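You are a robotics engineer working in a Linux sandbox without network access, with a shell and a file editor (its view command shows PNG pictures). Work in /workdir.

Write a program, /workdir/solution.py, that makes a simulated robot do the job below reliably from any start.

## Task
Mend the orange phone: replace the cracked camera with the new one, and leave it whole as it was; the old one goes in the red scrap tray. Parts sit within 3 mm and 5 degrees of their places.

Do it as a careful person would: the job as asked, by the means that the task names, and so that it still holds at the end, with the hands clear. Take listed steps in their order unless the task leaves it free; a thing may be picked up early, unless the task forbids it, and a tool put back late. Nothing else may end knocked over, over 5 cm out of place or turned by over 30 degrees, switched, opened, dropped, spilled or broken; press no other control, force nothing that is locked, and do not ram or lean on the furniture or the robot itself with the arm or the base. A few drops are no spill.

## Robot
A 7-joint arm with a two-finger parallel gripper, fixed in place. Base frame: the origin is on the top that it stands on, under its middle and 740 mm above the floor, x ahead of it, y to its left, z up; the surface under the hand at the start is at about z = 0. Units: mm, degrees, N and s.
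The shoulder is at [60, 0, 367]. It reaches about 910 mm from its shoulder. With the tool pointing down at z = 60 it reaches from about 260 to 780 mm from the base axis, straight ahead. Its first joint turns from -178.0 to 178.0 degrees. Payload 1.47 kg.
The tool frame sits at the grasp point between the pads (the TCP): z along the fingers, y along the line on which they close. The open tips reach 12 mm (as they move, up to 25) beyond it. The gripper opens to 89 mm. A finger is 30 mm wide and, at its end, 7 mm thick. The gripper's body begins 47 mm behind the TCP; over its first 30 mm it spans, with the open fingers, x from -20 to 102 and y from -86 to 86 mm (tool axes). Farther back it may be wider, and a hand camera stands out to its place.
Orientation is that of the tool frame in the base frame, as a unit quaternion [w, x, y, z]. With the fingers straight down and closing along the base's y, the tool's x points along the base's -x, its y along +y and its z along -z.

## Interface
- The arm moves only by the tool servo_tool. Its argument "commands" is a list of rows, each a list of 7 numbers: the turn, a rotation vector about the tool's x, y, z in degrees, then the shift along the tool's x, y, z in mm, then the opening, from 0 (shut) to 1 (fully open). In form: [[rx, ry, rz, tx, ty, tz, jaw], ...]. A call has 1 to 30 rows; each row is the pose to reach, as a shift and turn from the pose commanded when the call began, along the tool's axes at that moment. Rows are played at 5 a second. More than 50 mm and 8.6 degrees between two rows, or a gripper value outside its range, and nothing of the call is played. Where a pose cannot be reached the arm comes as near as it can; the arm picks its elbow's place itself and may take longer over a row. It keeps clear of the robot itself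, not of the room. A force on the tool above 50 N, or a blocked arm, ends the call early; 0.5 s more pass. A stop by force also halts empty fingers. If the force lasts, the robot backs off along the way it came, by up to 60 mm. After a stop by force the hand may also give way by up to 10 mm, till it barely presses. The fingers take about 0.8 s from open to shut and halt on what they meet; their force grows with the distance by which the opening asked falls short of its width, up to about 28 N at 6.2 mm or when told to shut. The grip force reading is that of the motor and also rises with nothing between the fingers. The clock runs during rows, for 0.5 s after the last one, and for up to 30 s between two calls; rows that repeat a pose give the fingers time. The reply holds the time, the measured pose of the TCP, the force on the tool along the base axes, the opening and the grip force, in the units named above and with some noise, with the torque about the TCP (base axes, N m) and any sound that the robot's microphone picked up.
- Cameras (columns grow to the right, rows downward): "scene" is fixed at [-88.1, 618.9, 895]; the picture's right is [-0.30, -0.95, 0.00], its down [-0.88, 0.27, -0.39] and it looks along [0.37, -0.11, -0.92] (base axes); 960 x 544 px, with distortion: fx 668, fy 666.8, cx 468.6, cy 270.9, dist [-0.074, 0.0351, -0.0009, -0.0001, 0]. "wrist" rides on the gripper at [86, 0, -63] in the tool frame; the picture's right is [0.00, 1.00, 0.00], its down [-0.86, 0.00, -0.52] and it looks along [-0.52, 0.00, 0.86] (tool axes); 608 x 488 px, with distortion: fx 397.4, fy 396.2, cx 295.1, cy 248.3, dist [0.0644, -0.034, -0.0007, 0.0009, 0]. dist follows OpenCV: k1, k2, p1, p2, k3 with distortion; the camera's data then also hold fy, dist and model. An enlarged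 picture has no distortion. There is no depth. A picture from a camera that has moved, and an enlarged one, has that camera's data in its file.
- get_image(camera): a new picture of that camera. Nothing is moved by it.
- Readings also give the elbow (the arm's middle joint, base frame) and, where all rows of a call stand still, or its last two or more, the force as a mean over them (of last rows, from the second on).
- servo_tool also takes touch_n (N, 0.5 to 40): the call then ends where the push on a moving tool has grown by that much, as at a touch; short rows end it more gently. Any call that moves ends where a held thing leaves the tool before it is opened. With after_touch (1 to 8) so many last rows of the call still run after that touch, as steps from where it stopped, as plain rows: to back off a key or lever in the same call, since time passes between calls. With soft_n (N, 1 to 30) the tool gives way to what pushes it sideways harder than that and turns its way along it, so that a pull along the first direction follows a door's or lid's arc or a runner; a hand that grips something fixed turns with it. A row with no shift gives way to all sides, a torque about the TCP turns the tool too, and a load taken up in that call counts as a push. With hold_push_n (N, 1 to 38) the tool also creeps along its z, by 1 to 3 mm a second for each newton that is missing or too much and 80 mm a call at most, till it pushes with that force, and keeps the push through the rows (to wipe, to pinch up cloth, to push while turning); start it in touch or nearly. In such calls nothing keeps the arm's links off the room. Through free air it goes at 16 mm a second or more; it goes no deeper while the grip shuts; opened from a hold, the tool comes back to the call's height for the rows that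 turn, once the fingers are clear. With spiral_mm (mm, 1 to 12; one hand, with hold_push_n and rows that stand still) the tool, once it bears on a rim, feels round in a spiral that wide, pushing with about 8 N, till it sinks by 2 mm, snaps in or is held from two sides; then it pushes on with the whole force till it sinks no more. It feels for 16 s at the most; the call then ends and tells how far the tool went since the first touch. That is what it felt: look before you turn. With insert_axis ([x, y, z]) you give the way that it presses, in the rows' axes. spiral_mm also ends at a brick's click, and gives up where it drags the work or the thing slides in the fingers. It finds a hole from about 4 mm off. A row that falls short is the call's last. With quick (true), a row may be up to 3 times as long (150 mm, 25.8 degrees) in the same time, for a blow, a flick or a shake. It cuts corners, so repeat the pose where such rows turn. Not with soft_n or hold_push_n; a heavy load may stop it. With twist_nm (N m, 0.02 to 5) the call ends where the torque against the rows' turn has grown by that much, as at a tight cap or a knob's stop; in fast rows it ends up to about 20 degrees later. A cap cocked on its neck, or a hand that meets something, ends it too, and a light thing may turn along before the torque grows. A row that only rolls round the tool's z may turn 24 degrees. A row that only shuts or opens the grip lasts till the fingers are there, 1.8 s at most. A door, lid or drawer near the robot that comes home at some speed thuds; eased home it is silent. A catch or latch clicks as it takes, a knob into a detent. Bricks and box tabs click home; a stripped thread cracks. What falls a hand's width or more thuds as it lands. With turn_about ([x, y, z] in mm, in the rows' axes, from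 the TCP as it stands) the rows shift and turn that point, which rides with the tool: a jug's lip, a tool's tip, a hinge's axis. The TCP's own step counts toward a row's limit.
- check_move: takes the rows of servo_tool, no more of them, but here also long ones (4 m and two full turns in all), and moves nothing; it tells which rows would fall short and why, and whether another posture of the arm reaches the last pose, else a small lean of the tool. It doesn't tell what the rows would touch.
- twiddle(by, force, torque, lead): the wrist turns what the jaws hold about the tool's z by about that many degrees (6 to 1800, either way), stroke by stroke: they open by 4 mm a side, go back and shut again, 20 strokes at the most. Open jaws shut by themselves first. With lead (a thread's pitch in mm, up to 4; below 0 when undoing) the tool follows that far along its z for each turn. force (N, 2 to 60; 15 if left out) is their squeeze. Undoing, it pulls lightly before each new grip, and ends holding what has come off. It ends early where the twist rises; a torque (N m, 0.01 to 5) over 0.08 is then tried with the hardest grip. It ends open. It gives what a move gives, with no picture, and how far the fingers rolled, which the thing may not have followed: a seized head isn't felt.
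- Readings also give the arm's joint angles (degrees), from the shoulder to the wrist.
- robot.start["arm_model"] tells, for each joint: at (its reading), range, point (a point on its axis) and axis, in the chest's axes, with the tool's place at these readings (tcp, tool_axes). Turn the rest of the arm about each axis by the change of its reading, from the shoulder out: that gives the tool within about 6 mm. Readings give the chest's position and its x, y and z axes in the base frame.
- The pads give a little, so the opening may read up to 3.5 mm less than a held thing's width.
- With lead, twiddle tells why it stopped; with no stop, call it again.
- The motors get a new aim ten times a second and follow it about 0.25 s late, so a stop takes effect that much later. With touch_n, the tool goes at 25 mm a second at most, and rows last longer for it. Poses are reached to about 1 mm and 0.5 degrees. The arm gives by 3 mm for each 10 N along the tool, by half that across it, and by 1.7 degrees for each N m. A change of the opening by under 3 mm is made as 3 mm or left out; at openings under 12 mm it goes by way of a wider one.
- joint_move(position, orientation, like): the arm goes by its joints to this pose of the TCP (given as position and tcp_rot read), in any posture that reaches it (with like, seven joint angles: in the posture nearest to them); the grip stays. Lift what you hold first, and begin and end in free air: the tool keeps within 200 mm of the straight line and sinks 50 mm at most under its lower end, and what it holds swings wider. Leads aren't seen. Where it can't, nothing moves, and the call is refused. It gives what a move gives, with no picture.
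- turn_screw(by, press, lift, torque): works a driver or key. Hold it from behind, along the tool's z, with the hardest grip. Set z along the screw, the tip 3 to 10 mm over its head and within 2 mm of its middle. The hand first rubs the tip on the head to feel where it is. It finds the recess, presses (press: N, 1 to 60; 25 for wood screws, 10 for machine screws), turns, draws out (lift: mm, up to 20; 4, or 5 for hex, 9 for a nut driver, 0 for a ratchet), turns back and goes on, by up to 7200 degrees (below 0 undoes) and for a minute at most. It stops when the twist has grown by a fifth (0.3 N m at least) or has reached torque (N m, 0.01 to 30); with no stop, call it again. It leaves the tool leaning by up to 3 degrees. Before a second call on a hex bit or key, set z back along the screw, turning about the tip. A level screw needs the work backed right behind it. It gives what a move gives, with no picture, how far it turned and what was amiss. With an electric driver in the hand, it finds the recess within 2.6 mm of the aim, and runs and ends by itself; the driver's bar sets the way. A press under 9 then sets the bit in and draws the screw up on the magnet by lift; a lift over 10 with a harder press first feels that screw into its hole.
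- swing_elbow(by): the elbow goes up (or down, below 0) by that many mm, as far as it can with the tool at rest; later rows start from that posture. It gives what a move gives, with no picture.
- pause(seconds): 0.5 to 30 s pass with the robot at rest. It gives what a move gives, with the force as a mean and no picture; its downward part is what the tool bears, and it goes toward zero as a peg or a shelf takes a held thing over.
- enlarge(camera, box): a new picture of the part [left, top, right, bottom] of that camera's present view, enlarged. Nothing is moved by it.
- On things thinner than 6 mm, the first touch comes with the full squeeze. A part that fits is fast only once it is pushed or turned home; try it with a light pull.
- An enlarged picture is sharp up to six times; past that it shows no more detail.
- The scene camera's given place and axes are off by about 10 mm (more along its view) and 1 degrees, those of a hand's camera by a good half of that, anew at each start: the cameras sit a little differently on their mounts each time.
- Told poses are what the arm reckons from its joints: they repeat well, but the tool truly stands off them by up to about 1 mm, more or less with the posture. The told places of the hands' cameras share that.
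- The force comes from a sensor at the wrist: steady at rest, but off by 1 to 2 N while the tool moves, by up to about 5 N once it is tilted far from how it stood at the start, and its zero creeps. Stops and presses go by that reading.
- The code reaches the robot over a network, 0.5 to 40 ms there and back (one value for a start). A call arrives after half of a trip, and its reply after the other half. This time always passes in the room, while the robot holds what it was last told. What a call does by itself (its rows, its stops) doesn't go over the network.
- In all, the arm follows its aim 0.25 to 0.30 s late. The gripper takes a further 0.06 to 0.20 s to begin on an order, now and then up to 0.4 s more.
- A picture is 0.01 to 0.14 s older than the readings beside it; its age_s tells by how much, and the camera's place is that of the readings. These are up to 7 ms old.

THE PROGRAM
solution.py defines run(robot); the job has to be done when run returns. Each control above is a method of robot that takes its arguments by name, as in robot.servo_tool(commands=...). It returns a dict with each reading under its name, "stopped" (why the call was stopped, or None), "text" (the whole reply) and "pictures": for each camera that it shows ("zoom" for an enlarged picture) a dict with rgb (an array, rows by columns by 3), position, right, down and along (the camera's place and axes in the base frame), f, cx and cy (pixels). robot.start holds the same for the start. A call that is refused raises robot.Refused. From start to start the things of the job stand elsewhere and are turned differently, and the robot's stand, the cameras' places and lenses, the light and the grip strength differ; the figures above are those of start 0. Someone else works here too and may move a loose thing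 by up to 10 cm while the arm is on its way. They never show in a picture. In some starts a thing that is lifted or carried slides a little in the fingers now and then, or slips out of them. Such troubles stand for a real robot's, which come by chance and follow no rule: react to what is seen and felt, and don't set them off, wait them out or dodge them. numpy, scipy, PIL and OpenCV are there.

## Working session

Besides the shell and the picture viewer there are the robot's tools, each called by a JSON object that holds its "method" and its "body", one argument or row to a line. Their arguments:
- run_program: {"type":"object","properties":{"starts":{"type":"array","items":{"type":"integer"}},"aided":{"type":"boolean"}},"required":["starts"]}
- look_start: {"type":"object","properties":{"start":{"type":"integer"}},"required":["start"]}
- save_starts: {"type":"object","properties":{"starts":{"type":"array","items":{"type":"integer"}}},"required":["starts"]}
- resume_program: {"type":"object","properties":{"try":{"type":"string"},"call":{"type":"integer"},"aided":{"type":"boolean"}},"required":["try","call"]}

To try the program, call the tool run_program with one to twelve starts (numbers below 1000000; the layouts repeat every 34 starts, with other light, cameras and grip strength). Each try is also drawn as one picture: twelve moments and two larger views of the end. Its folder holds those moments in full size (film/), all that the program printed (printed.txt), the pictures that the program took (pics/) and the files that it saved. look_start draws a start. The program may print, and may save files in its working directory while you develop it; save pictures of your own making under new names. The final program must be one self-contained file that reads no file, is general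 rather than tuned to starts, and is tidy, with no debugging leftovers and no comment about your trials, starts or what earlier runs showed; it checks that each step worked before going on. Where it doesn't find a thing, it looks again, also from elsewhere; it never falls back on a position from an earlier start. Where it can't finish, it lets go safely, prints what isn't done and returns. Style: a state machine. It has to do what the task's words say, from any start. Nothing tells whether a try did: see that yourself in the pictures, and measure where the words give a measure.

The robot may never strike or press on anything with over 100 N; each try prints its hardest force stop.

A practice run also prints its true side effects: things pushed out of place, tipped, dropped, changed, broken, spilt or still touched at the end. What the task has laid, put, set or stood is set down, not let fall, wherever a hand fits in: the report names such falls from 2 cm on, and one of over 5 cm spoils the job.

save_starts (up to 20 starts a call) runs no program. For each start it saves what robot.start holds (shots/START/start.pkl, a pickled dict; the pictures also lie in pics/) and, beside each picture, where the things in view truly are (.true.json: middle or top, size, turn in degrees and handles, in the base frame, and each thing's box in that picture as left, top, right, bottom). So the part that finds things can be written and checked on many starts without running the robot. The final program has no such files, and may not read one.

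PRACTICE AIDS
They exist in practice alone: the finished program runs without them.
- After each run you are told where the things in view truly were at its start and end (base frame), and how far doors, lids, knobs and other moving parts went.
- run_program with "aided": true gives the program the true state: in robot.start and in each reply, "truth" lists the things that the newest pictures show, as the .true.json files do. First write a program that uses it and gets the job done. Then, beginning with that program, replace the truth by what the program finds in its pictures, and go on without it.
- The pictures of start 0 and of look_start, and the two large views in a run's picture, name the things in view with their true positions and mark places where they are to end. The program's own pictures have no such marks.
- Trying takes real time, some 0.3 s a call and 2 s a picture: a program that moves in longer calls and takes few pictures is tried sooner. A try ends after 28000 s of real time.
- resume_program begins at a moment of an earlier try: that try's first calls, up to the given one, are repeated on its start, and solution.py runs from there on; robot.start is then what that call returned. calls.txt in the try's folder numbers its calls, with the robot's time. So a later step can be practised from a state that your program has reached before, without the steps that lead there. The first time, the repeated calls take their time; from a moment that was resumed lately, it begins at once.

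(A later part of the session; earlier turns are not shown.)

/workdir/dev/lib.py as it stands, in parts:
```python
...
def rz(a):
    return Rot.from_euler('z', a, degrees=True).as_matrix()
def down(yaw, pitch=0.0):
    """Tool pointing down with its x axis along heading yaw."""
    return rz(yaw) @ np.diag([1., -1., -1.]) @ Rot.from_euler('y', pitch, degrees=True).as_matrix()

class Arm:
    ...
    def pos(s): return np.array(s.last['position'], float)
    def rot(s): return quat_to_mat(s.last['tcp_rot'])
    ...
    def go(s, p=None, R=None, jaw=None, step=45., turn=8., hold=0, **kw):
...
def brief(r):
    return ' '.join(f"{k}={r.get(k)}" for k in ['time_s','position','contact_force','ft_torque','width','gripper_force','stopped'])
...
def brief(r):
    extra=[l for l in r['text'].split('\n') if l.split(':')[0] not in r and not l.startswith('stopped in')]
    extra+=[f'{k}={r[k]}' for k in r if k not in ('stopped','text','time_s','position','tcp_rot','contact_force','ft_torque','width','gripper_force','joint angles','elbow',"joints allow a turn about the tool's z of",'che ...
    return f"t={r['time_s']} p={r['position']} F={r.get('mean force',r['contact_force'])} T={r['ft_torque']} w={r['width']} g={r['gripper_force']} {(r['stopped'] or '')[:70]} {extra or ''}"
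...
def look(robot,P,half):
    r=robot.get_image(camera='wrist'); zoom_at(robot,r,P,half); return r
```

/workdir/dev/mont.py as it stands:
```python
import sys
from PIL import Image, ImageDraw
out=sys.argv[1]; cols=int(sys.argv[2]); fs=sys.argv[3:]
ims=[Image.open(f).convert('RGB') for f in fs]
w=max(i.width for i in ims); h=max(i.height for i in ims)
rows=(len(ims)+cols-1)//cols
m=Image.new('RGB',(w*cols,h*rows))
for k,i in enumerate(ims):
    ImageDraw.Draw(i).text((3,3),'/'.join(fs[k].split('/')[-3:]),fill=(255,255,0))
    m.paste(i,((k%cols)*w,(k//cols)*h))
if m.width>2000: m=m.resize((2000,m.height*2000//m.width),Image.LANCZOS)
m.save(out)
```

View /tmp/b.png

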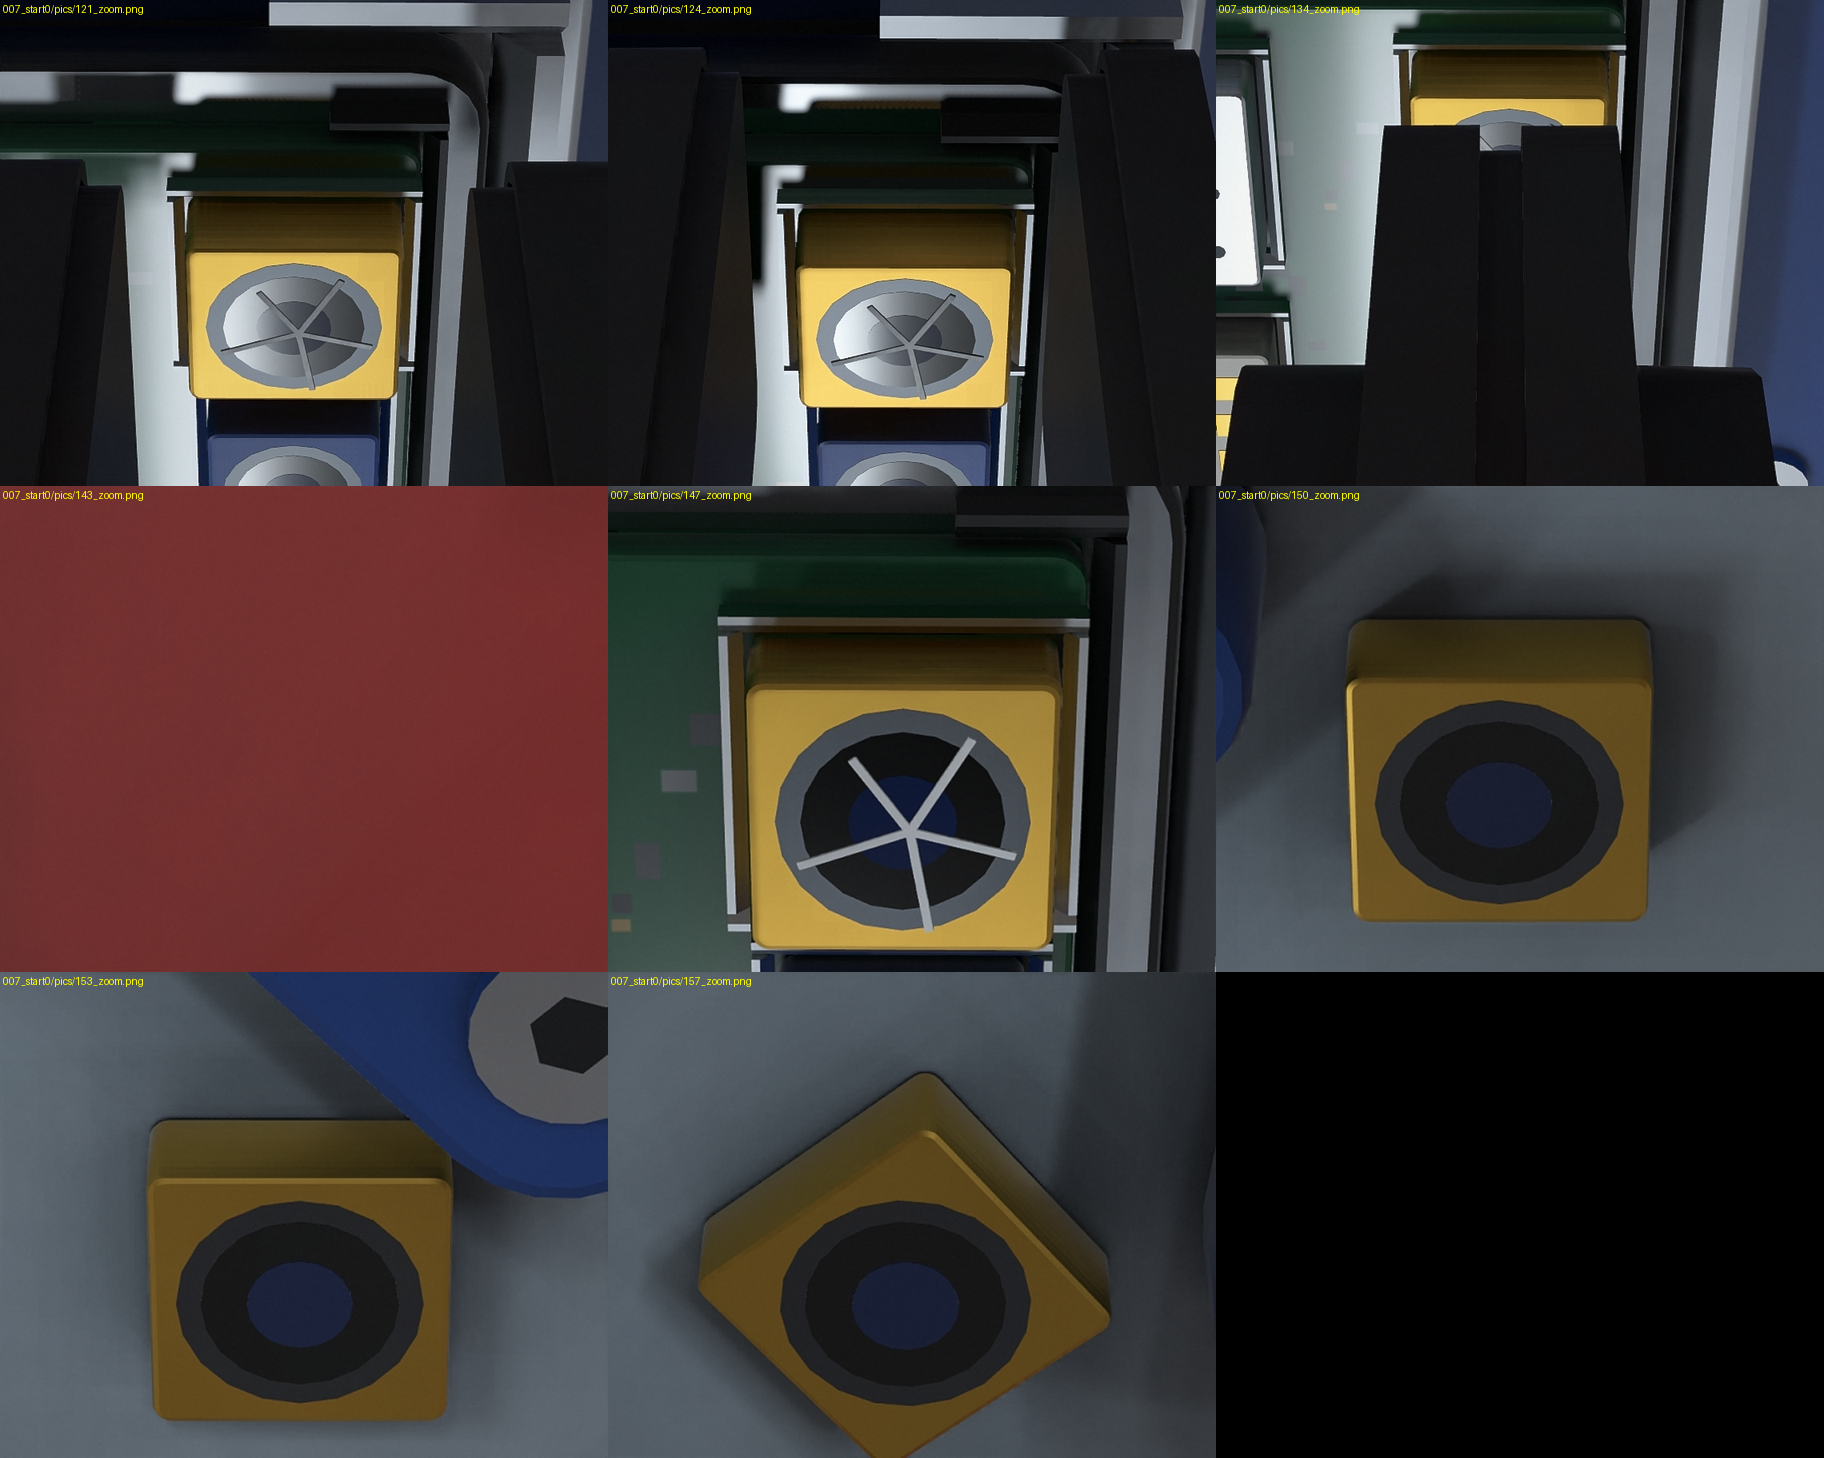

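```bash
cd /workdir; cat > dev/e1.py <<'EOF'
def run(robot):
    a=Arm(robot)
    x=268
    for y,w in ((535,17.5),(541,17.5),(535,14),(541,14),(545,14),(535,0),(541,0),(545,0),(549,0),(552,0)):
        r=a.go([x,y,62],down(90),jaw=w/88.8,hold=2)
        r=a.go([x,y,48],step=1,touch_n=3); print(y,w,brief(r)[:80])
        r=a.go([x,y,62],down(90))
    y=541
    for z in (54.0,53.3,52.6):
        r=a.go([x,y,62],down(90),jaw=17.5/88.8,hold=2)
        r=a.go([x,y,z],step=1,touch_n=3); 
        r=a.go(jaw=0,hold=2); print(z,brief(r)[:100]); look(robot,[268,535,31],20)
        r=a.go(jaw=17.5/88.8,hold=2)
EOF
cat dev/lib.py dev/e1.py > solution.py
```

```text
(no output)
```

{"method": "resume_program", "body": {
  "try": "006_start0",
  "call": 97,
  "aided": true
}}

```text
start 0: the program ran to its end; ended at 172 s after 48 calls; force stops 0; side effects: none; picture: runs/008_start0/film.png
truly, at the start (base frame, mm): opened chassis middle [220.0, 520.0, 23.0], turned -90.0 degrees; rear shell middle [220.0, 520.0, 30.0], turned -90.0 degrees; new camera middle [312.0, 568.0, 2.0], turned 46.0 degrees; bumper case middle [220.0, 520.0, 31.0], turned -90.0 degrees; red scrap tray top [275.0, 665.0, 4.0], turned -90.0 degrees; round cell middle [185.0, 130.0, 35.0], turned -90.0 degrees; round cell middle [237.0, 130.0, 35.0], turned -40.0 degrees
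truly, at the end (base frame, mm): opened chassis middle [220.0, 520.0, 23.0], turned -90.0 degrees; customer board middle [257.0, 520.0, 26.0], turned -90.0 degrees; lower board middle [172.0, 520.0, 26.0], turned -90.0 degrees; fitted battery middle [209.0, 520.0, 28.0], turned -90.0 degrees; lens bracket middle [70.0, 501.0, 3.0], turned -90.0 degrees; top shield middle [120.0, 500.0, 5.0], turned -90.0 degrees; speaker box middle [172.0, 520.0, 29.0], turned -90.0 degrees; rear shell middle [219.0, 410.0, 7.0], turned -90.0 degrees; new camera middle [312.0, 568.0, 2.0], turned 46.0 degrees; second camera middle [268.0, 520.0, 29.0], turned -90.0 degrees; third camera middle [268.0, 506.0, 29.0], turned -90.0 degrees; chip can middle [245.0, 532.0, 29.0], turned -90.0 degrees; sim reader middle [246.0, 508.0, 29.0], turned -90.0 degrees; usb socket middle [172.0, 520.0, 29.0], turned -90.0 degrees; audio jack middle [172.0, 503.0, 29.0], turned -90.0 degrees; bumper case middle [220.0, 326.0, 8.0], turned -90.0 degrees
535 17.5 t=110.3 p=[268.8, 535.3, 51.7] F=[0.0, 0.2, 0.7] T=[-0.03, 0.0, 0.0] w=17.5 g=0.
541 17.5 t=115.8 p=[267.8, 540.8, 51.8] F=[0.2, 0.1, 0.7] T=[-0.04, 0.0, 0.0] w=17.5 g=0.
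535 14 t=120.8 p=[267.9, 535.3, 52.7] F=[-0.2, 0.2, 0.5] T=[-0.07, -0.05, 0.0] w=13.7 g
541 14 t=126.0 p=[267.9, 540.5, 52.8] F=[-0.2, 0.4, 0.6] T=[-0.07, -0.04, 0.01] w=13.7 
545 14 t=130.9 p=[268.4, 544.9, 52.4] F=[-0.4, 0.4, 0.7] T=[-0.08, -0.06, 0.01] w=13.7 
535 0 t=135.2 p=[267.6, 535.1, 55.9] F=[-0.2, 0.4, 0.6] T=[-0.09, -0.03, 0.01] w=0.0 g
541 0 t=139.4 p=[267.7, 541.5, 55.8] F=[-0.1, 0.0, 0.4] T=[-0.04, -0.03, 0.0] w=0.0 g=
545 0 t=143.7 p=[268.7, 545.1, 56.0] F=[-0.4, -0.1, 0.6] T=[-0.02, -0.06, 0.0] w=0.0 g
549 0 t=147.8 p=[267.2, 548.3, 55.8] F=[-0.1, 0.3, 0.6] T=[-0.06, -0.03, 0.01] w=0.0 g
552 0 t=152.2 p=[268.3, 552.2, 55.8] F=[-0.2, 0.1, 0.6] T=[-0.06, -0.04, 0.01] w=0.0 g
54.0 t=157.7 p=[268.2, 541.0, 53.9] F=[0.25, 0.11, 0.28] T=[0.01, -0.06, 0.01] w=12.7 g=27.8  
53.3 t=164.0 p=[268.0, 540.7, 53.3] F=[0.31, 0.45, 0.27] T=[-0.04, -0.05, 0.03] w=12.7 g=27.9  
52.6 t=170.9 p=[268.2, 541.1, 53.1] F=[-0.08, 0.35, 1.59] T=[-0.08, -0.03, 0.01] w=12.7 g=27.9  pop
```

```bash
cd /workdir; python3 - <<'EOF'
import pickle,json,numpy as np,cv2,sys
sys.path.insert(0,'dev')
tiles=[]
for s in range(20):
    d=pickle.load(open(f'shots/{s}/start.pkl','rb'))
    T={}
    for c in ['scene','wrist']:
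        for t in json.load(open(f'shots/{s}/pics/000_{c}.true.json'))['things']: T[t['name']]=t
    c=d['pictures']['scene']; o=np.array(T['bumper case']['centre']); a=np.radians(T['bumper case']['yaw']+90)
    u=np.array([np.cos(a),np.sin(a),0]); v=np.array([-np.sin(a),np.cos(a),0]); o[2]=0
    U,V=np.meshgrid(np.arange(260,-340,-1.6),np.arange(340,-300,-1.6),indexing='ij')
    P=o+U[...,None]*u+V[...,None]*v-c['position']
    x=P@c['right']/(P@c['along']); y=P@c['down']/(P@c['along'])
    k1,k2,p1,p2,k3=c['dist']; r2=x*x+y*y; k=1+k1*r2+k2*r2*r2
    im=cv2.remap(c['rgb'],(c['cx']+c['f']*x*k).astype('f4'),(c['cy']+c['fy']*y*k).astype('f4'),cv2.INTER_LINEAR)
    cv2.putText(im,str(s),(5,20),0,0.7,(255,255,0),2)
    tiles.append(im)
    n=T['new camera']; q=np.array(n['centre'])-o; b=np.array([60,0,0])-o
    print(s,'cam uv',round(q@u),round(q@v),n['tilt'],'base uv',round(b@u),round(b@v),'reach',round(np.hypot(*n['centre'][:2])),round(np.hypot(*T['red scrap tray']['top'][:2])))
m=np.vstack([np.hstack(tiles[i*5:i*5+5]) for i in range(4)])
cv2.imwrite('/tmp/a.png',m[...,::-1])
EOF
```

```text
0 cam uv 92 48 0 base uv -160 -520 reach 648 720
1 cam uv -124 -25 0 base uv -220 -460 reach 504 702
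2 cam uv -122 51 0 base uv -228 -378 reach 494 652
3 cam uv 37 -110 0 base uv -228 -378 reach 436 594
4 cam uv -165 22 0 base uv -220 -460 reach 545 642
5 cam uv 6 98 0 base uv -228 -478 reach 677 551
6 cam uv -143 111 0 base uv -220 -460 reach 636 711
7 cam uv 161 16 0 base uv -262 -578 reach 741 642
8 cam uv -127 62 0 base uv -228 -478 reach 600 479
9 cam uv -161 86 0 base uv -228 -528 reach 665 506
10 cam uv -119 -27 0 base uv -228 -478 reach 516 699
11 cam uv 148 62 0 base uv -177 -327 reach 568 584
12 cam uv 4 88 0 base uv -228 -528 reach 713 810
13 cam uv 42 -58 61 base uv -212 -628 reach 648 673
14 cam uv -95 54 0 base uv -228 -328 reach 459 609
15 cam uv 39 -93 0 base uv -228 -528 reach 569 752
16 cam uv 78 174 0 base uv -228 -427 reach 731 527
17 cam uv 80 -66 180 base uv -228 -427 reach 534 668
18 cam uv -120 -57 0 base uv -160 -520 reach 474 704
19 cam uv -88 148 0 base uv -228 -528 reach 740 538
```

View /tmp/a.png

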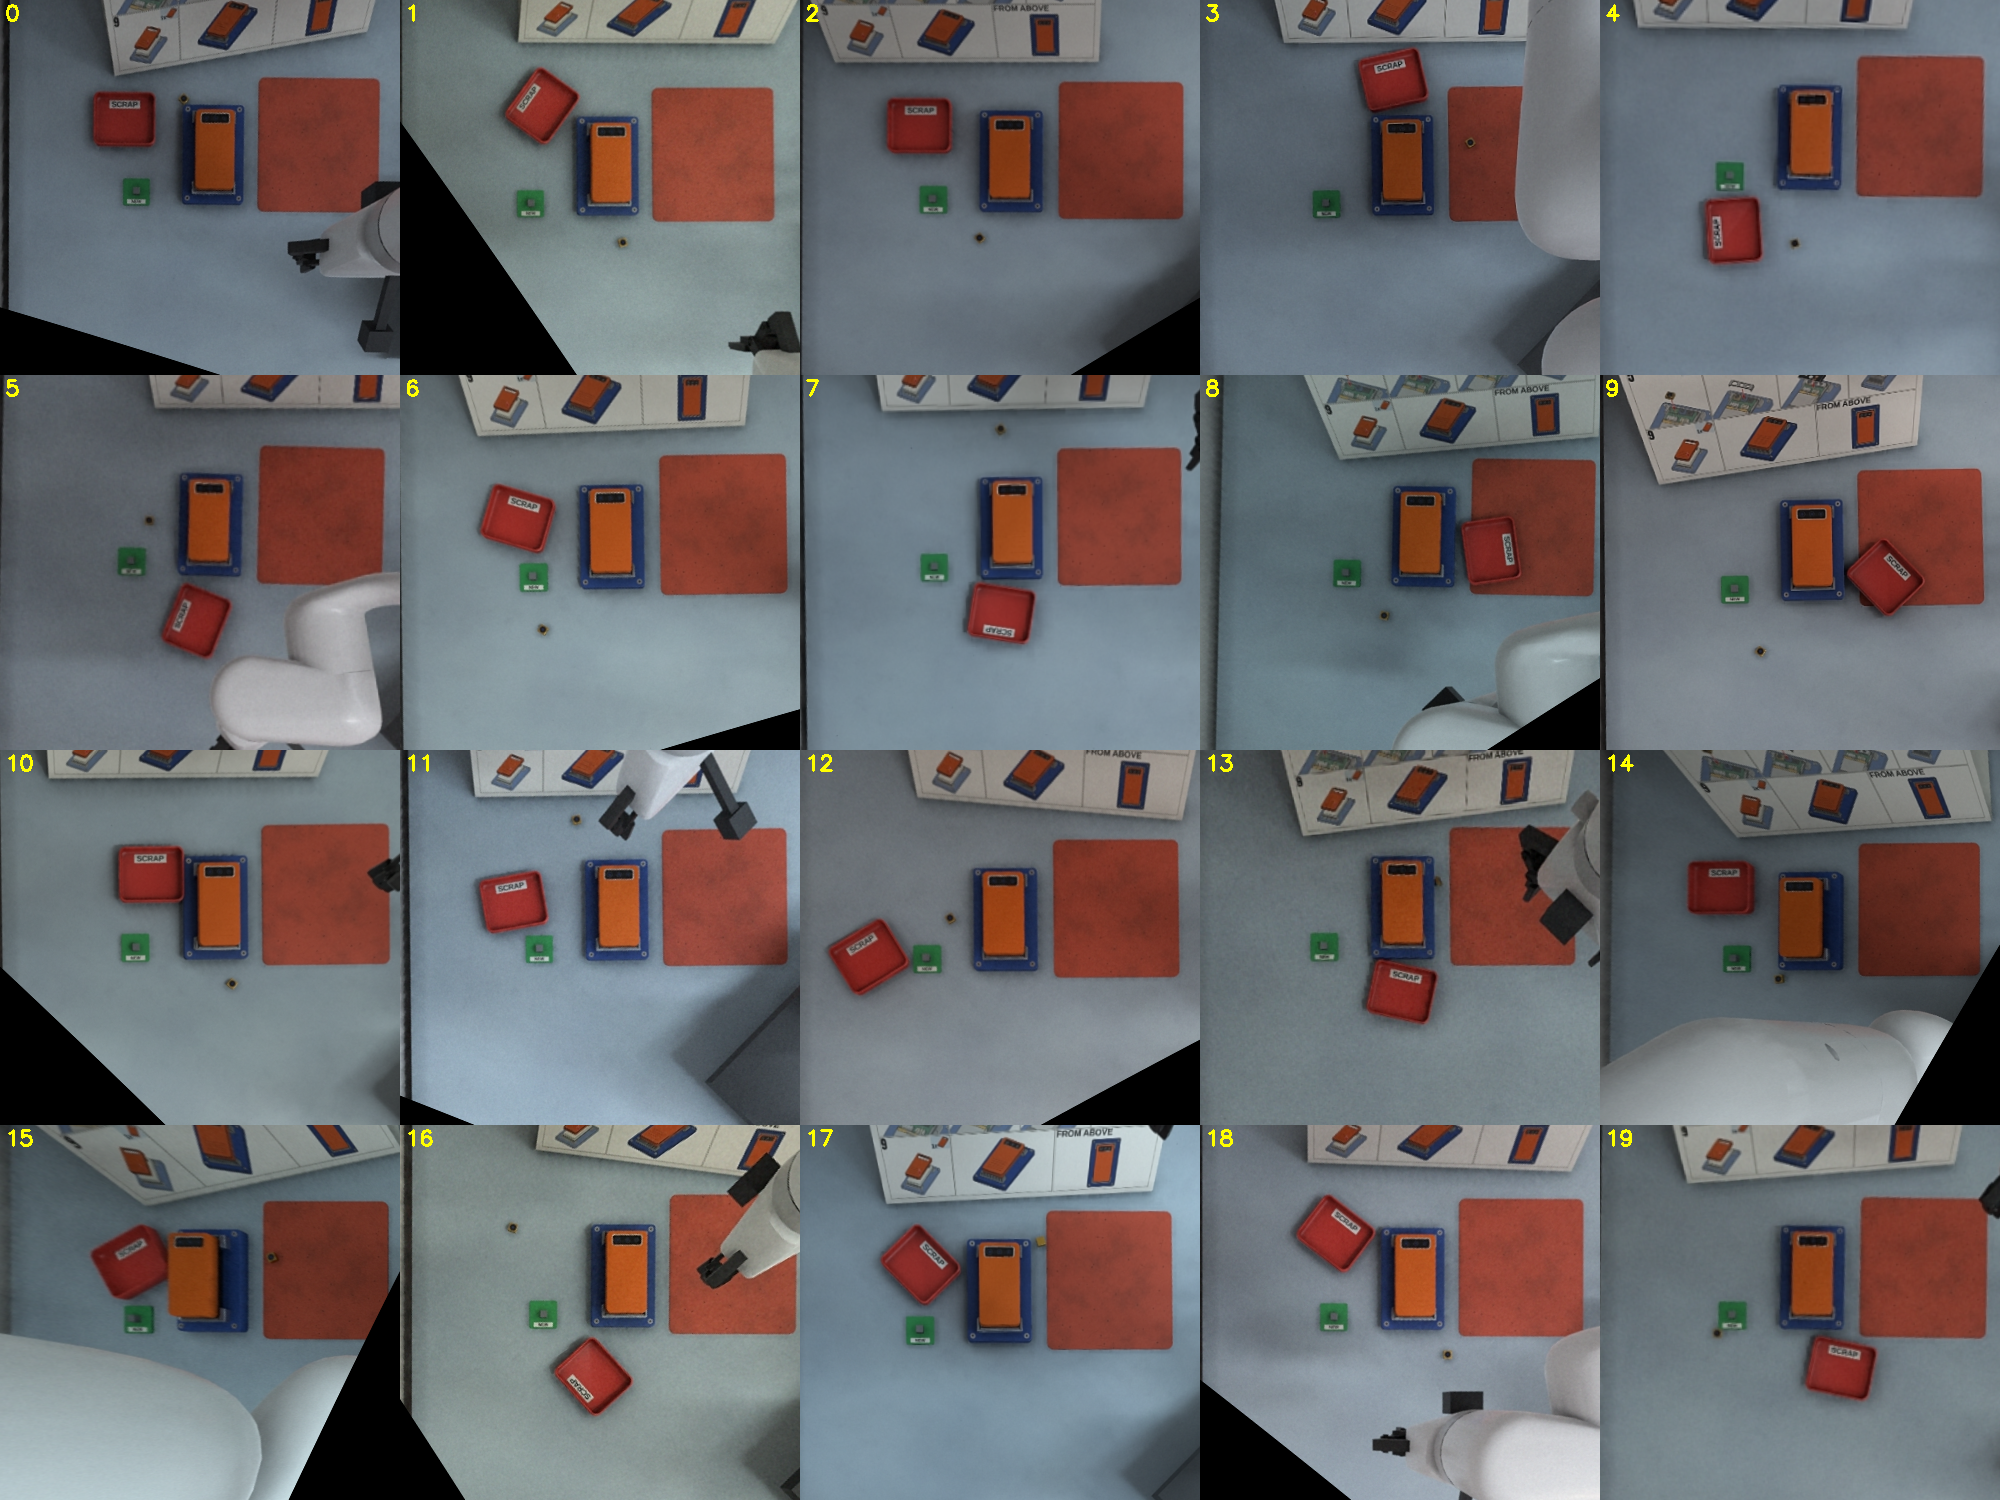

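```bash
cd /workdir; cat >> dev/lib.py <<'EOF'
def zoom_scene(robot,P,half):
    c=robot.start['pictures']['scene']; d=np.array(P)-c['position']
    u=c['cx']+c['f']*(d@c['right'])/(d@c['along']); v=c['cy']+c['f']*(d@c['down'])/(d@c['along'])
    h=half*c['f']/(d@c['along'])
    return robot.enlarge(camera='scene',box=[int(max(0,u-h)),int(max(0,v-0.57*h)),int(min(959,u+h)),int(min(543,v+0.57*h))])
EOF
cat > dev/e1.py <<'EOF'
def run(robot):
    a=Arm(robot)
    T={t['name']:t for t in robot.start['truth']}
    c=np.array(T['new camera']['centre']); h=T['bumper case']['yaw']+90; print(T['new camera'])
    a.go([c[0],c[1],250],down(h+180)); a.go([c[0],c[1],70],down(h+180)); look(robot,c,18)
    a.go([c[0],c[1],120],down(h+90)); a.go([c[0],c[1],120],down(h+20)); a.go([c[0],c[1],70],down(h+20)); look(robot,c,18)
    a.go([c[0],c[1],120],down(h+90));
    o=np.array(T['bumper case']['centre']); P=o+rz(h)@[-60,100,200]
    a.go(P,down(h+180),jaw=0.3)
    a.go(P,down(h+90,-70)); zoom_scene(robot,a.pos(),110)
    a.go(P,down(h+90)); a.go(P,down(h+180))
    a.go(P,down(h+180)@Rot.from_euler('x',-70,degrees=True).as_matrix()); zoom_scene(robot,a.pos(),110)
EOF
cat dev/lib.py dev/e1.py > solution.py
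```

```text
(no output)
```

{"method": "run_program", "body": {
  "starts": [13,17],
  "aided": true
}}

```text
start 13: the program ran to its end; ended at 25 s after 17 calls; force stops 0; side effects: none; picture: runs/009_start13/film.png
truly, at the start (base frame, mm): opened chassis middle [354.0, -594.0, 23.0], turned 135.0 degrees; rear shell middle [354.0, -594.0, 30.0], turned 135.0 degrees; new camera middle [283.0, -583.0, 7.0], turned 157.0 degrees; bumper case middle [354.0, -594.0, 31.0], turned 135.0 degrees; red scrap tray top [450.0, -500.0, 4.0], turned 123.0 degrees; scrap tray middle [450.0, -500.0, 8.0], turned 123.0 degrees; round cell middle [103.0, -293.0, 35.0], turned 135.0 degrees; round cell middle [73.0, -264.0, 35.0], turned -125.0 degrees; round cell middle [43.0, -234.0, 35.0], turned -25.0 degrees; repair leaflet middle [159.0, -733.0, 133.0], turned 142.0 degrees
truly, at the end (base frame, mm): rear shell middle [354.0, -594.0, 30.0], turned 135.0 degrees; new camera middle [283.0, -583.0, 7.0], turned 157.0 degrees; bumper case middle [354.0, -594.0, 31.0], turned 135.0 degrees; red scrap tray top [450.0, -500.0, 4.0], turned 123.0 degrees; repair leaflet middle [159.0, -733.0, 133.0], turned 142.0 degrees; contact plate middle [2.0, -380.0, 19.0], turned 137.0 degrees; round cell middle [66.0, -330.0, 35.0], turned -175.0 degrees; round cell middle [103.0, -293.0, 35.0], turned 135.0 degrees; round cell middle [36.0, -301.0, 35.0], turned -75.0 degrees; round cell middle [73.0, -264.0, 35.0], turned -125.0 degrees; round cell middle [6.0, -271.0, 35.0], turned 25.0 degrees; round cell middle [43.0, -234.0, 35.0], turned -25.0 degrees; charger board middle [-79.0, -298.0, 19.0], turned 133.0 degrees; round cell middle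 [-23.0, -241.0, 35.0], turned 125.0 degrees; round cell middle [14.0, -204.0, 35.0], turned 75.0 degrees; scrap tray middle [450.0, -500.0, 8.0], turned 123.0 degrees
{'name': 'new camera', 'centre': [283.0, -583.0, 7.0], 'size': [13.0, 13.0, 5.0], 'yaw': 157.0, 'tilt': 61, 'foot_top_z': [0.0, 14.0]}

start 17: the program ran to its end; ended at 21 s after 17 calls; force stops 0; side effects: none; picture: runs/009_start17/film.png
truly, at the start (base frame, mm): opened chassis middle [523.0, 141.0, 23.0], turned -135.0 degrees; rear shell middle [523.0, 141.0, 30.0], turned -135.0 degrees; new camera middle [533.0, 38.0, 2.0], turned 152.0 degrees; bumper case middle [523.0, 141.0, 31.0], turned -135.0 degrees; red scrap tray top [637.0, 200.0, 4.0], turned 179.0 degrees; repair leaflet middle [676.0, -52.0, 133.0], turned -132.0 degrees; scrap tray middle [637.0, 200.0, 8.0], turned 179.0 degrees
truly, at the end (base frame, mm): rear shell middle [523.0, 141.0, 30.0], turned -135.0 degrees; bumper case middle [523.0, 141.0, 31.0], turned -135.0 degrees; red scrap tray top [637.0, 200.0, 4.0], turned 179.0 degrees; contact plate middle [309.0, -210.0, 19.0], turned -133.0 degrees; repair leaflet middle [676.0, -52.0, 133.0], turned -132.0 degrees; round cell middle [259.0, -146.0, 35.0], turned -85.0 degrees; round cell middle [230.0, -176.0, 35.0], turned 15.0 degrees; round cell middle [223.0, -110.0, 35.0], turned -135.0 degrees; round cell middle [200.0, -206.0, 35.0], turned 115.0 degrees; round cell middle [193.0, -139.0, 35.0], turned -35.0 degrees; charger board middle [228.0, -291.0, 19.0], turned -137.0 degrees; round cell middle [163.0, -169.0, 35.0], turned 65.0 degrees; round cell middle [170.0, -236.0, 35.0], turned -145.0 degrees
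{'name': 'new camera', 'centre': [533.0, 38.0, 2.0], 'size': [13.0, 13.0, 5.0], 'yaw': 152.0, 'tilt': 180, 'foot_top_z': [0.0, 5.0]}
```

```bash
cd /workdir; ls runs; python3 dev/mont.py /tmp/b.png 4 $(ls runs/009*/pics/*zoom.png | head -2) $(ls runs/010*/pics/*zoom.png | head -2); python3 dev/mont.py /tmp/a.png 2 $(ls runs/009*/pics/*zoom.png | tail -2) $(ls runs/010*/pics/*zoom.png | tail -2);
```

```text
002_start0
003_start0
004_start0
005_start0
006_start0
007_start0
008_start0
009_start13
009_start17ls: cannot access 'runs/010*/pics/*zoom.png': No such file or directory
ls: cannot access 'runs/010*/pics/*zoom.png': No such file or directory
```

View /tmp/b.png

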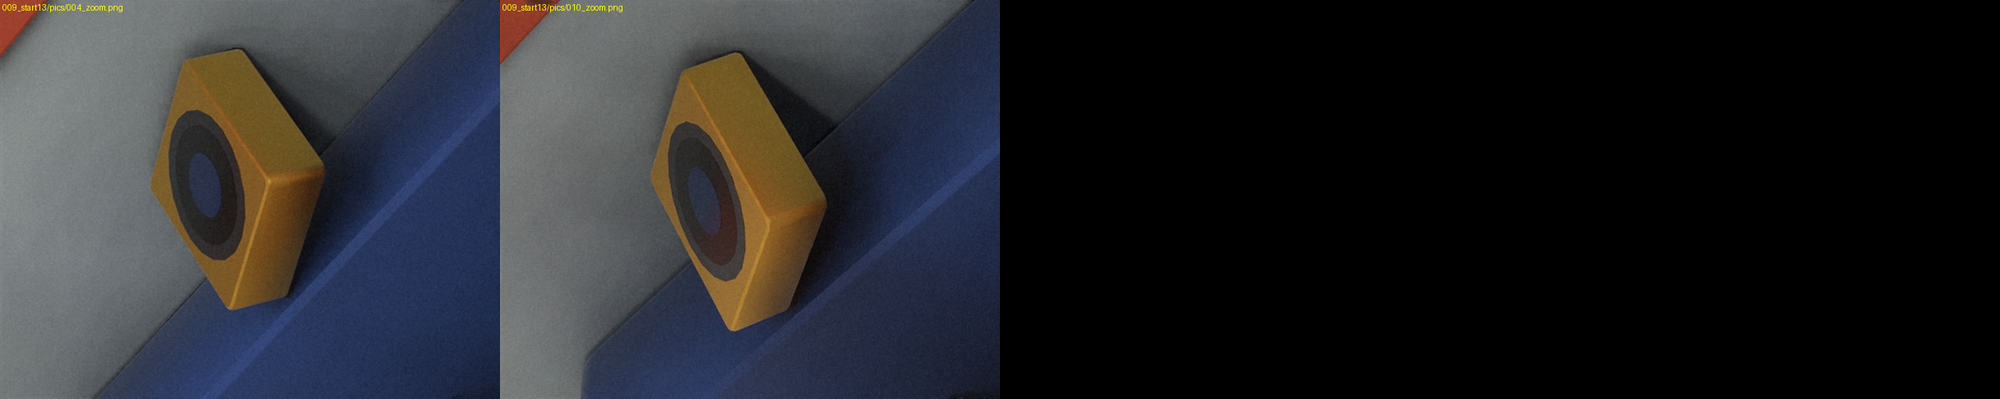

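View /tmp/a.png

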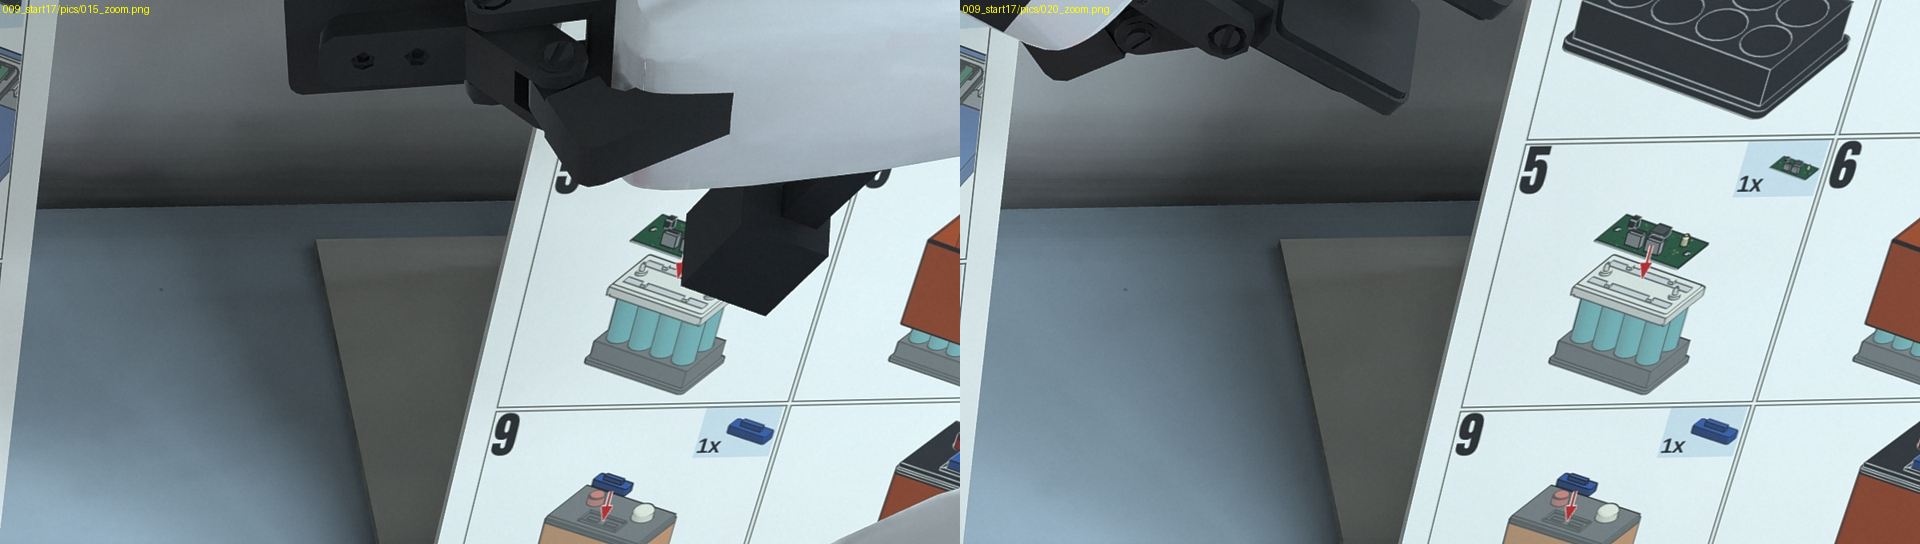

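```bash
cd /workdir; cat > dev/e1.py <<'EOF'
def run(robot):
    a=Arm(robot)
    rng=np.random.default_rng(0)
    f=lambda v:np.round(v,1).tolist()
    def err(P,R): return a.pos()-P, Rot.from_matrix(a.rot()@R.T).as_rotvec(degrees=True)
    R=down(180)
    for k in range(8):
        P=np.array([220,520,120.])+rng.uniform(-40,40,3)
        a.go(P+[0,0,40],R); a.go(P,R)
        out=[]
        for i in range(4):
            e,w=err(P,R); out.append(f(e))
            a.go(a.p-e,R)
        e,w=err(P,R); out.append(f(e))
        print(*out,'rot',np.round(w,2))
        out=[]
        for i in range(4):
            P=P-[0,0,2]; a.go(a.p-[0,0,2],R,step=1); e,w=err(P,R); out.append(f(e))
        print('    desc',*out)
EOF
cat dev/lib.py dev/e1.py > solution.py
```

```text
(no output)
```

{"method": "run_program", "body": {
  "starts": [0],
  "aided": true
}}

```text
start 0: the program ran to its end; ended at 71 s after 80 calls; force stops 0; side effects: none; picture: runs/010_start0/film.png
truly, at the start (base frame, mm): opened chassis middle [220.0, 520.0, 23.0], turned -90.0 degrees; rear shell middle [220.0, 520.0, 30.0], turned -90.0 degrees; new camera middle [312.0, 568.0, 2.0], turned 46.0 degrees; bumper case middle [220.0, 520.0, 31.0], turned -90.0 degrees; red scrap tray top [275.0, 665.0, 4.0], turned -90.0 degrees; round cell middle [185.0, 130.0, 35.0], turned -90.0 degrees; round cell middle [237.0, 130.0, 35.0], turned -40.0 degrees
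truly, at the end (base frame, mm): rear shell middle [220.0, 520.0, 30.0], turned -90.0 degrees; new camera middle [312.0, 568.0, 2.0], turned 46.0 degrees; bumper case middle [220.0, 520.0, 31.0], turned -90.0 degrees; red scrap tray top [275.0, 665.0, 4.0], turned -90.0 degrees; scrap tray middle [275.0, 665.0, 8.0], turned -90.0 degrees; repair leaflet middle [481.0, 493.0, 133.0], turned -79.0 degrees; round cell middle [185.0, 130.0, 35.0], turned -90.0 degrees; round cell middle [237.0, 130.0, 35.0], turned -40.0 degrees; contact plate middle [317.0, 120.0, 19.0], turned -88.0 degrees
[-0.2, -0.3, -0.8] [0.2, 1.0, 0.7] [0.0, -0.5, -0.4] [0.0, -0.3, 0.7] [-0.2, -0.5, -0.6] rot [0. 0. 0.]
    desc [-0.1, -0.1, 0.2] [-0.1, 0.0, -0.5] [-0.1, -0.1, -0.4] [-0.1, 0.1, 0.3]
[-0.2, -0.6, -0.2] [0.3, 0.4, 0.1] [0.3, 0.6, 0.2] [-0.2, -0.3, 0.1] [-0.1, -0.2, 0.1] rot [0. 0. 0.]
    desc [-0.0, -0.1, -0.3] [0.1, 0.0, -0.6] [-0.0, 0.0, -0.4] [0.1, 0.2, -0.5]
[0.5, 0.3, -0.2] [-0.2, 0.0, 0.3] [-0.1, 0.0, 0.0] [-0.1, -0.1, 0.0] [-0.1, 0.0, 0.0] rot [0. 0. 0.]
    desc [0.1, -0.1, -0.3] [0.2, 0.4, -0.4] [0.2, 0.5, -0.5] [0.3, 0.5, 0.4]
[0.1, 0.6, -0.4] [-0.1, -0.3, -0.1] [-0.1, -0.3, -0.1] [0.1, 0.6, 1.1] [-0.3, -0.2, -0.1] rot [0. 0. 0.]
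    desc [-0.2, -0.1, -0.2] [-0.1, 0.2, -0.6] [-0.1, 0.2, -0.8] [-0.2, -0.1, -1.0]
[0.7, 0.9, 0.6] [-1.0, -0.5, -1.2] [0.4, 0.4, 0.2] [0.3, 0.3, 0.1] [0.1, -0.7, 0.2] rot [0. 0. 0.]
    desc [0.0, -0.5, -0.2] [0.2, -0.7, 0.6] [0.1, -0.8, 0.4] [-0.2, -0.7, 0.2]
[-0.3, 0.3, -0.8] [0.5, -0.1, 0.4] [-0.5, 0.1, 0.2] [0.4, -0.1, 0.2] [0.3, -0.1, 0.2] rot [0. 0. 0.]
    desc [0.2, -0.1, -0.2] [0.4, 0.2, -0.3] [0.5, 0.2, 0.8] [0.6, 0.4, 0.4]
[-0.3, 0.3, 0.4] [0.8, 0.1, -0.7] [-0.2, 0.6, 0.6] [-0.7, -0.2, -0.6] [0.6, 0.2, 0.2] rot [0. 0. 0.]
    desc [0.8, 0.5, -0.3] [0.7, 0.4, 0.7] [0.6, 0.2, 0.2] [0.5, -0.2, -0.3]
[0.2, 0.7, 0.6] [0.4, 0.5, -0.3] [0.2, -0.5, -0.5] [-0.1, -0.3, 0.6] [0.2, 0.5, -0.3] rot [0. 0. 0.]
    desc [-0.0, -0.1, -0.6] [0.2, -0.3, 0.3] [-0.0, 0.1, 0.2] [0.2, -0.0, -0.2]
```

```bash
cd /workdir; cat >> dev/lib.py <<'EOF'
def settle(a,P,R=None,tol=0.25,ztol=0.6,n=6):
    P=np.array(P,float); a.go(P,R)
    for i in range(n):
        e=a.pos()-P
        if np.hypot(*e[:2])<tol and abs(e[2])<ztol: break
        a.go(a.p-0.6*e)
    return a.pos()-P
def capture_test(a,robot,P0,R0,w,offs,up=6,push=15):
    f=lambda v:np.round(v,1).tolist()
    for dx,dy,da in offs:
        e=settle(a,P0+[dx,dy,up],rz(da)@R0)
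        r=a.go(a.p-[0,0,up+3],step=1,touch_n=3); s1=f(a.pos()-P0); h=r.get('heard','')
        out=[]
        for k in range(8):
            r=a.go(a.p-[0,0,1.2],hold=1); F=r['contact_force']
            if r.get('heard') or k==0 or F[2]>push: out.append(f"{f(a.pos()-P0)} F{F} {r.get('heard','')}")
            if F[2]>push: break
        r=a.go(a.p+[0,0,14],step=2)
        print((dx,dy,da),'touch',s1,h,'|',*out,'| pull',r.get('heard'),r['width'],(r['stopped'] or '')[:40])
EOF
cat > dev/e1.py <<'EOF'
def run(robot):
    a=Arm(robot)
    x,y=268,541; R=down(90)
    a.go([x,y,62],R,jaw=17.5/88.8,hold=2)
    settle(a,[x,y,53.3],ztol=0.3)
    r=a.go(jaw=0,hold=2); print(brief(r)); P0=a.pos()
    r=a.go(a.p+[0,0,10],step=1); print(brief(r))
    r=a.go(a.p+[0,10,10]); look(robot,[268,535,28],20); look(robot,[268,545,48],15)
    capture_test(a,robot,P0,R,13,[(0,0,0),(0.5,0,0),(0,0.5,0),(1,0,0),(0,-1,0),(0,0,4),(1.5,0,0),(0,1.5,0),(0,0,0)],up=4)
EOF
cat dev/lib.py dev/e1.py > solution.py
```

```text
(no output)
```

{"method": "resume_program", "body": {
  "try": "006_start0",
  "call": 97,
  "aided": true
}}

```text
start 0: the program ran to its end; ended at 252 s after 149 calls; force stops 0; side effects: mend cracked is still touched; picture: runs/011_start0/film.png
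truly, at the start (base frame, mm): opened chassis middle [220.0, 520.0, 23.0], turned -90.0 degrees; rear shell middle [220.0, 520.0, 30.0], turned -90.0 degrees; new camera middle [312.0, 568.0, 2.0], turned 46.0 degrees; bumper case middle [220.0, 520.0, 31.0], turned -90.0 degrees; red scrap tray top [275.0, 665.0, 4.0], turned -90.0 degrees; round cell middle [185.0, 130.0, 35.0], turned -90.0 degrees; round cell middle [237.0, 130.0, 35.0], turned -40.0 degrees
truly, at the end (base frame, mm): opened chassis middle [220.0, 520.0, 23.0], turned -90.0 degrees; customer board middle [257.0, 520.0, 26.0], turned -90.0 degrees; lower board middle [172.0, 520.0, 26.0], turned -90.0 degrees; fitted battery middle [209.0, 520.0, 28.0], turned -90.0 degrees; lens bracket middle [70.0, 501.0, 3.0], turned -90.0 degrees; top shield middle [120.0, 500.0, 5.0], turned -90.0 degrees; speaker box middle [172.0, 520.0, 29.0], turned -90.0 degrees; rear shell middle [219.0, 410.0, 7.0], turned -90.0 degrees; new camera middle [312.0, 568.0, 2.0], turned 46.0 degrees; second camera middle [268.0, 520.0, 29.0], turned -90.0 degrees; third camera middle [268.0, 506.0, 29.0], turned -90.0 degrees; chip can middle [245.0, 532.0, 29.0], turned -90.0 degrees; sim reader middle [246.0, 508.0, 29.0], turned -90.0 degrees; usb socket middle [172.0, 520.0, 29.0], turned -90.0 degrees; audio jack middle [172.0, 503.0, 29.0], turned -90.0 degrees; bumper case middle [220.0, 326.0, 8.0], turned -90.0 degrees
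t=113.7 p=[268.1, 540.3, 53.1] F=[0.29, 0.18, 0.27] T=[0.0, -0.01, 0.0] w=12.7 g=28.0  pop
t=116.4 p=[268.3, 540.6, 62.9] F=[-0.2, 0.0, -0.3] T=[0.0, -0.04, 0.01] w=12.7 g=28.2  
(0, 0, 0) touch [0.3, -0.2, 1.0]  | [0.5, 0.0, 0.9] F[-0.1, 0.5, 2.5]  [0.4, 0.5, -0.4] F[-2.8, -5.7, 16.1]  | pull None 12.7 
(0.5, 0, 0) touch [0.2, 0.1, 0.9]  | [0.2, 0.2, 0.8] F[-0.7, 0.2, 2.3]  [0.4, 0.5, 0.4] F[-3.8, -7.6, 16.8]  | pull None 13.2 
(0, 0.5, 0) touch [-0.1, 0.6, 0.8]  | [0.0, 0.7, 0.7] F[-0.2, -0.4, 2.5]  [0.2, 1.0, 0.4] F[-3.6, -8.2, 17.0]  | pull None 12.7 
(1, 0, 0) touch [0.6, 0.3, 0.8]  | [0.6, 0.4, 0.7] F[-0.6, 0.1, 2.5]  [0.5, 0.4, -0.4] F[-4.8, -6.5, 15.3]  | pull None 12.7 
(0, -1, 0) touch [-0.1, -0.5, 0.8]  | [-0.2, -0.8, 0.7] F[0.1, 2.1, 1.8]  [0.1, -0.3, -0.3] F[-2.7, -4.4, 15.8]  | pull None 12.7 
(0, 0, 4) touch [0.1, 0.1, 2.2]  | [0.0, 0.2, 1.5] F[-0.4, 0.2, 0.0]  | pull None 13.2 
(1.5, 0, 0) touch [2.4, 0.1, 2.7]  | [1.1, 0.1, 1.1] F[-2.4, 0.1, 0.3]  | pull None 13.2 
(0, 1.5, 0) touch [0.3, 0.8, 2.1]  | [0.3, 1.1, 0.8] F[-1.0, -2.7, 0.2]  | pull None 12.7 
(0, 0, 0) touch [-0.3, 0.6, 0.7]  | [-0.4, -0.2, 0.5] F[-0.4, 0.7, 2.3]  [0.1, 0.6, -0.3] F[-3.3, -6.3, 17.8]  | pull None 12.7
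```

```bash
cd /workdir; R=runs/011_start0; python3 dev/mont.py /tmp/b.png 2 $(ls $R/pics/*zoom.png | tail -2); grep -n -m1 -A3 -B1 enlarge <(tail -n +98 $R/calls.txt)
cat > dev/e1.py <<'EOF'
def run(robot):
    a=Arm(robot)
    x,y=268,541; R=down(90)
    a.go([x,y,62],R,jaw=17.5/88.8,hold=2)
    settle(a,[x,y,53.5],ztol=0.3)
    r=a.go(jaw=0,hold=2); print(brief(r)); P0=a.pos()
    r=a.go(a.p+[0,0,10],step=1); print(brief(r))
    a.go([x,y,90]); a.go([275,665,90]); a.go([275,665,35]); r=a.go([275,665,20],step=2,touch_n=3)
    r=a.go(jaw=0.25,hold=2); r=a.go([275,665,80]); 
    a.go([280,510,80]); look(robot,[268,535,27],14)
    R2=down(46); c=np.array([312,568,0])+R2[:,0]*6.5
    a.go(c+[0,0,80],R2); a.go(c+[0,0,35],jaw=0.2); settle(a,c+[0,0,26.8],ztol=0.3)
    r=a.go(jaw=0,hold=2); print(brief(r)); r=a.go(c+[0,0,80]); look(robot,[312,568,55],14)
    a.go([x,y,80],R); a.go([x,y,62]); settle(a,[x,y+0.5,58]); look(robot,[268,535,31],14)
    r=a.go(a.p-[0,0,8],step=1,touch_n=3); print(brief(r))
    for F in (5,10,15,20,25,30,35):
        r=robot.servo_tool(commands=[[0,0,0,0,0,0,0]]*5,hold_push_n=F); print(F,brief(r))
        if r.get('heard'): break
    print(r['text'][-300:])
EOF
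cat dev/lib.py dev/e1.py > solution.py
```

```text
12-109 117.2 s get_image
13:110 117.2 s enlarge
14-111 117.3 s get_image
15-112 117.3 s enlarge
16-113 118.1 s servo_tool
```

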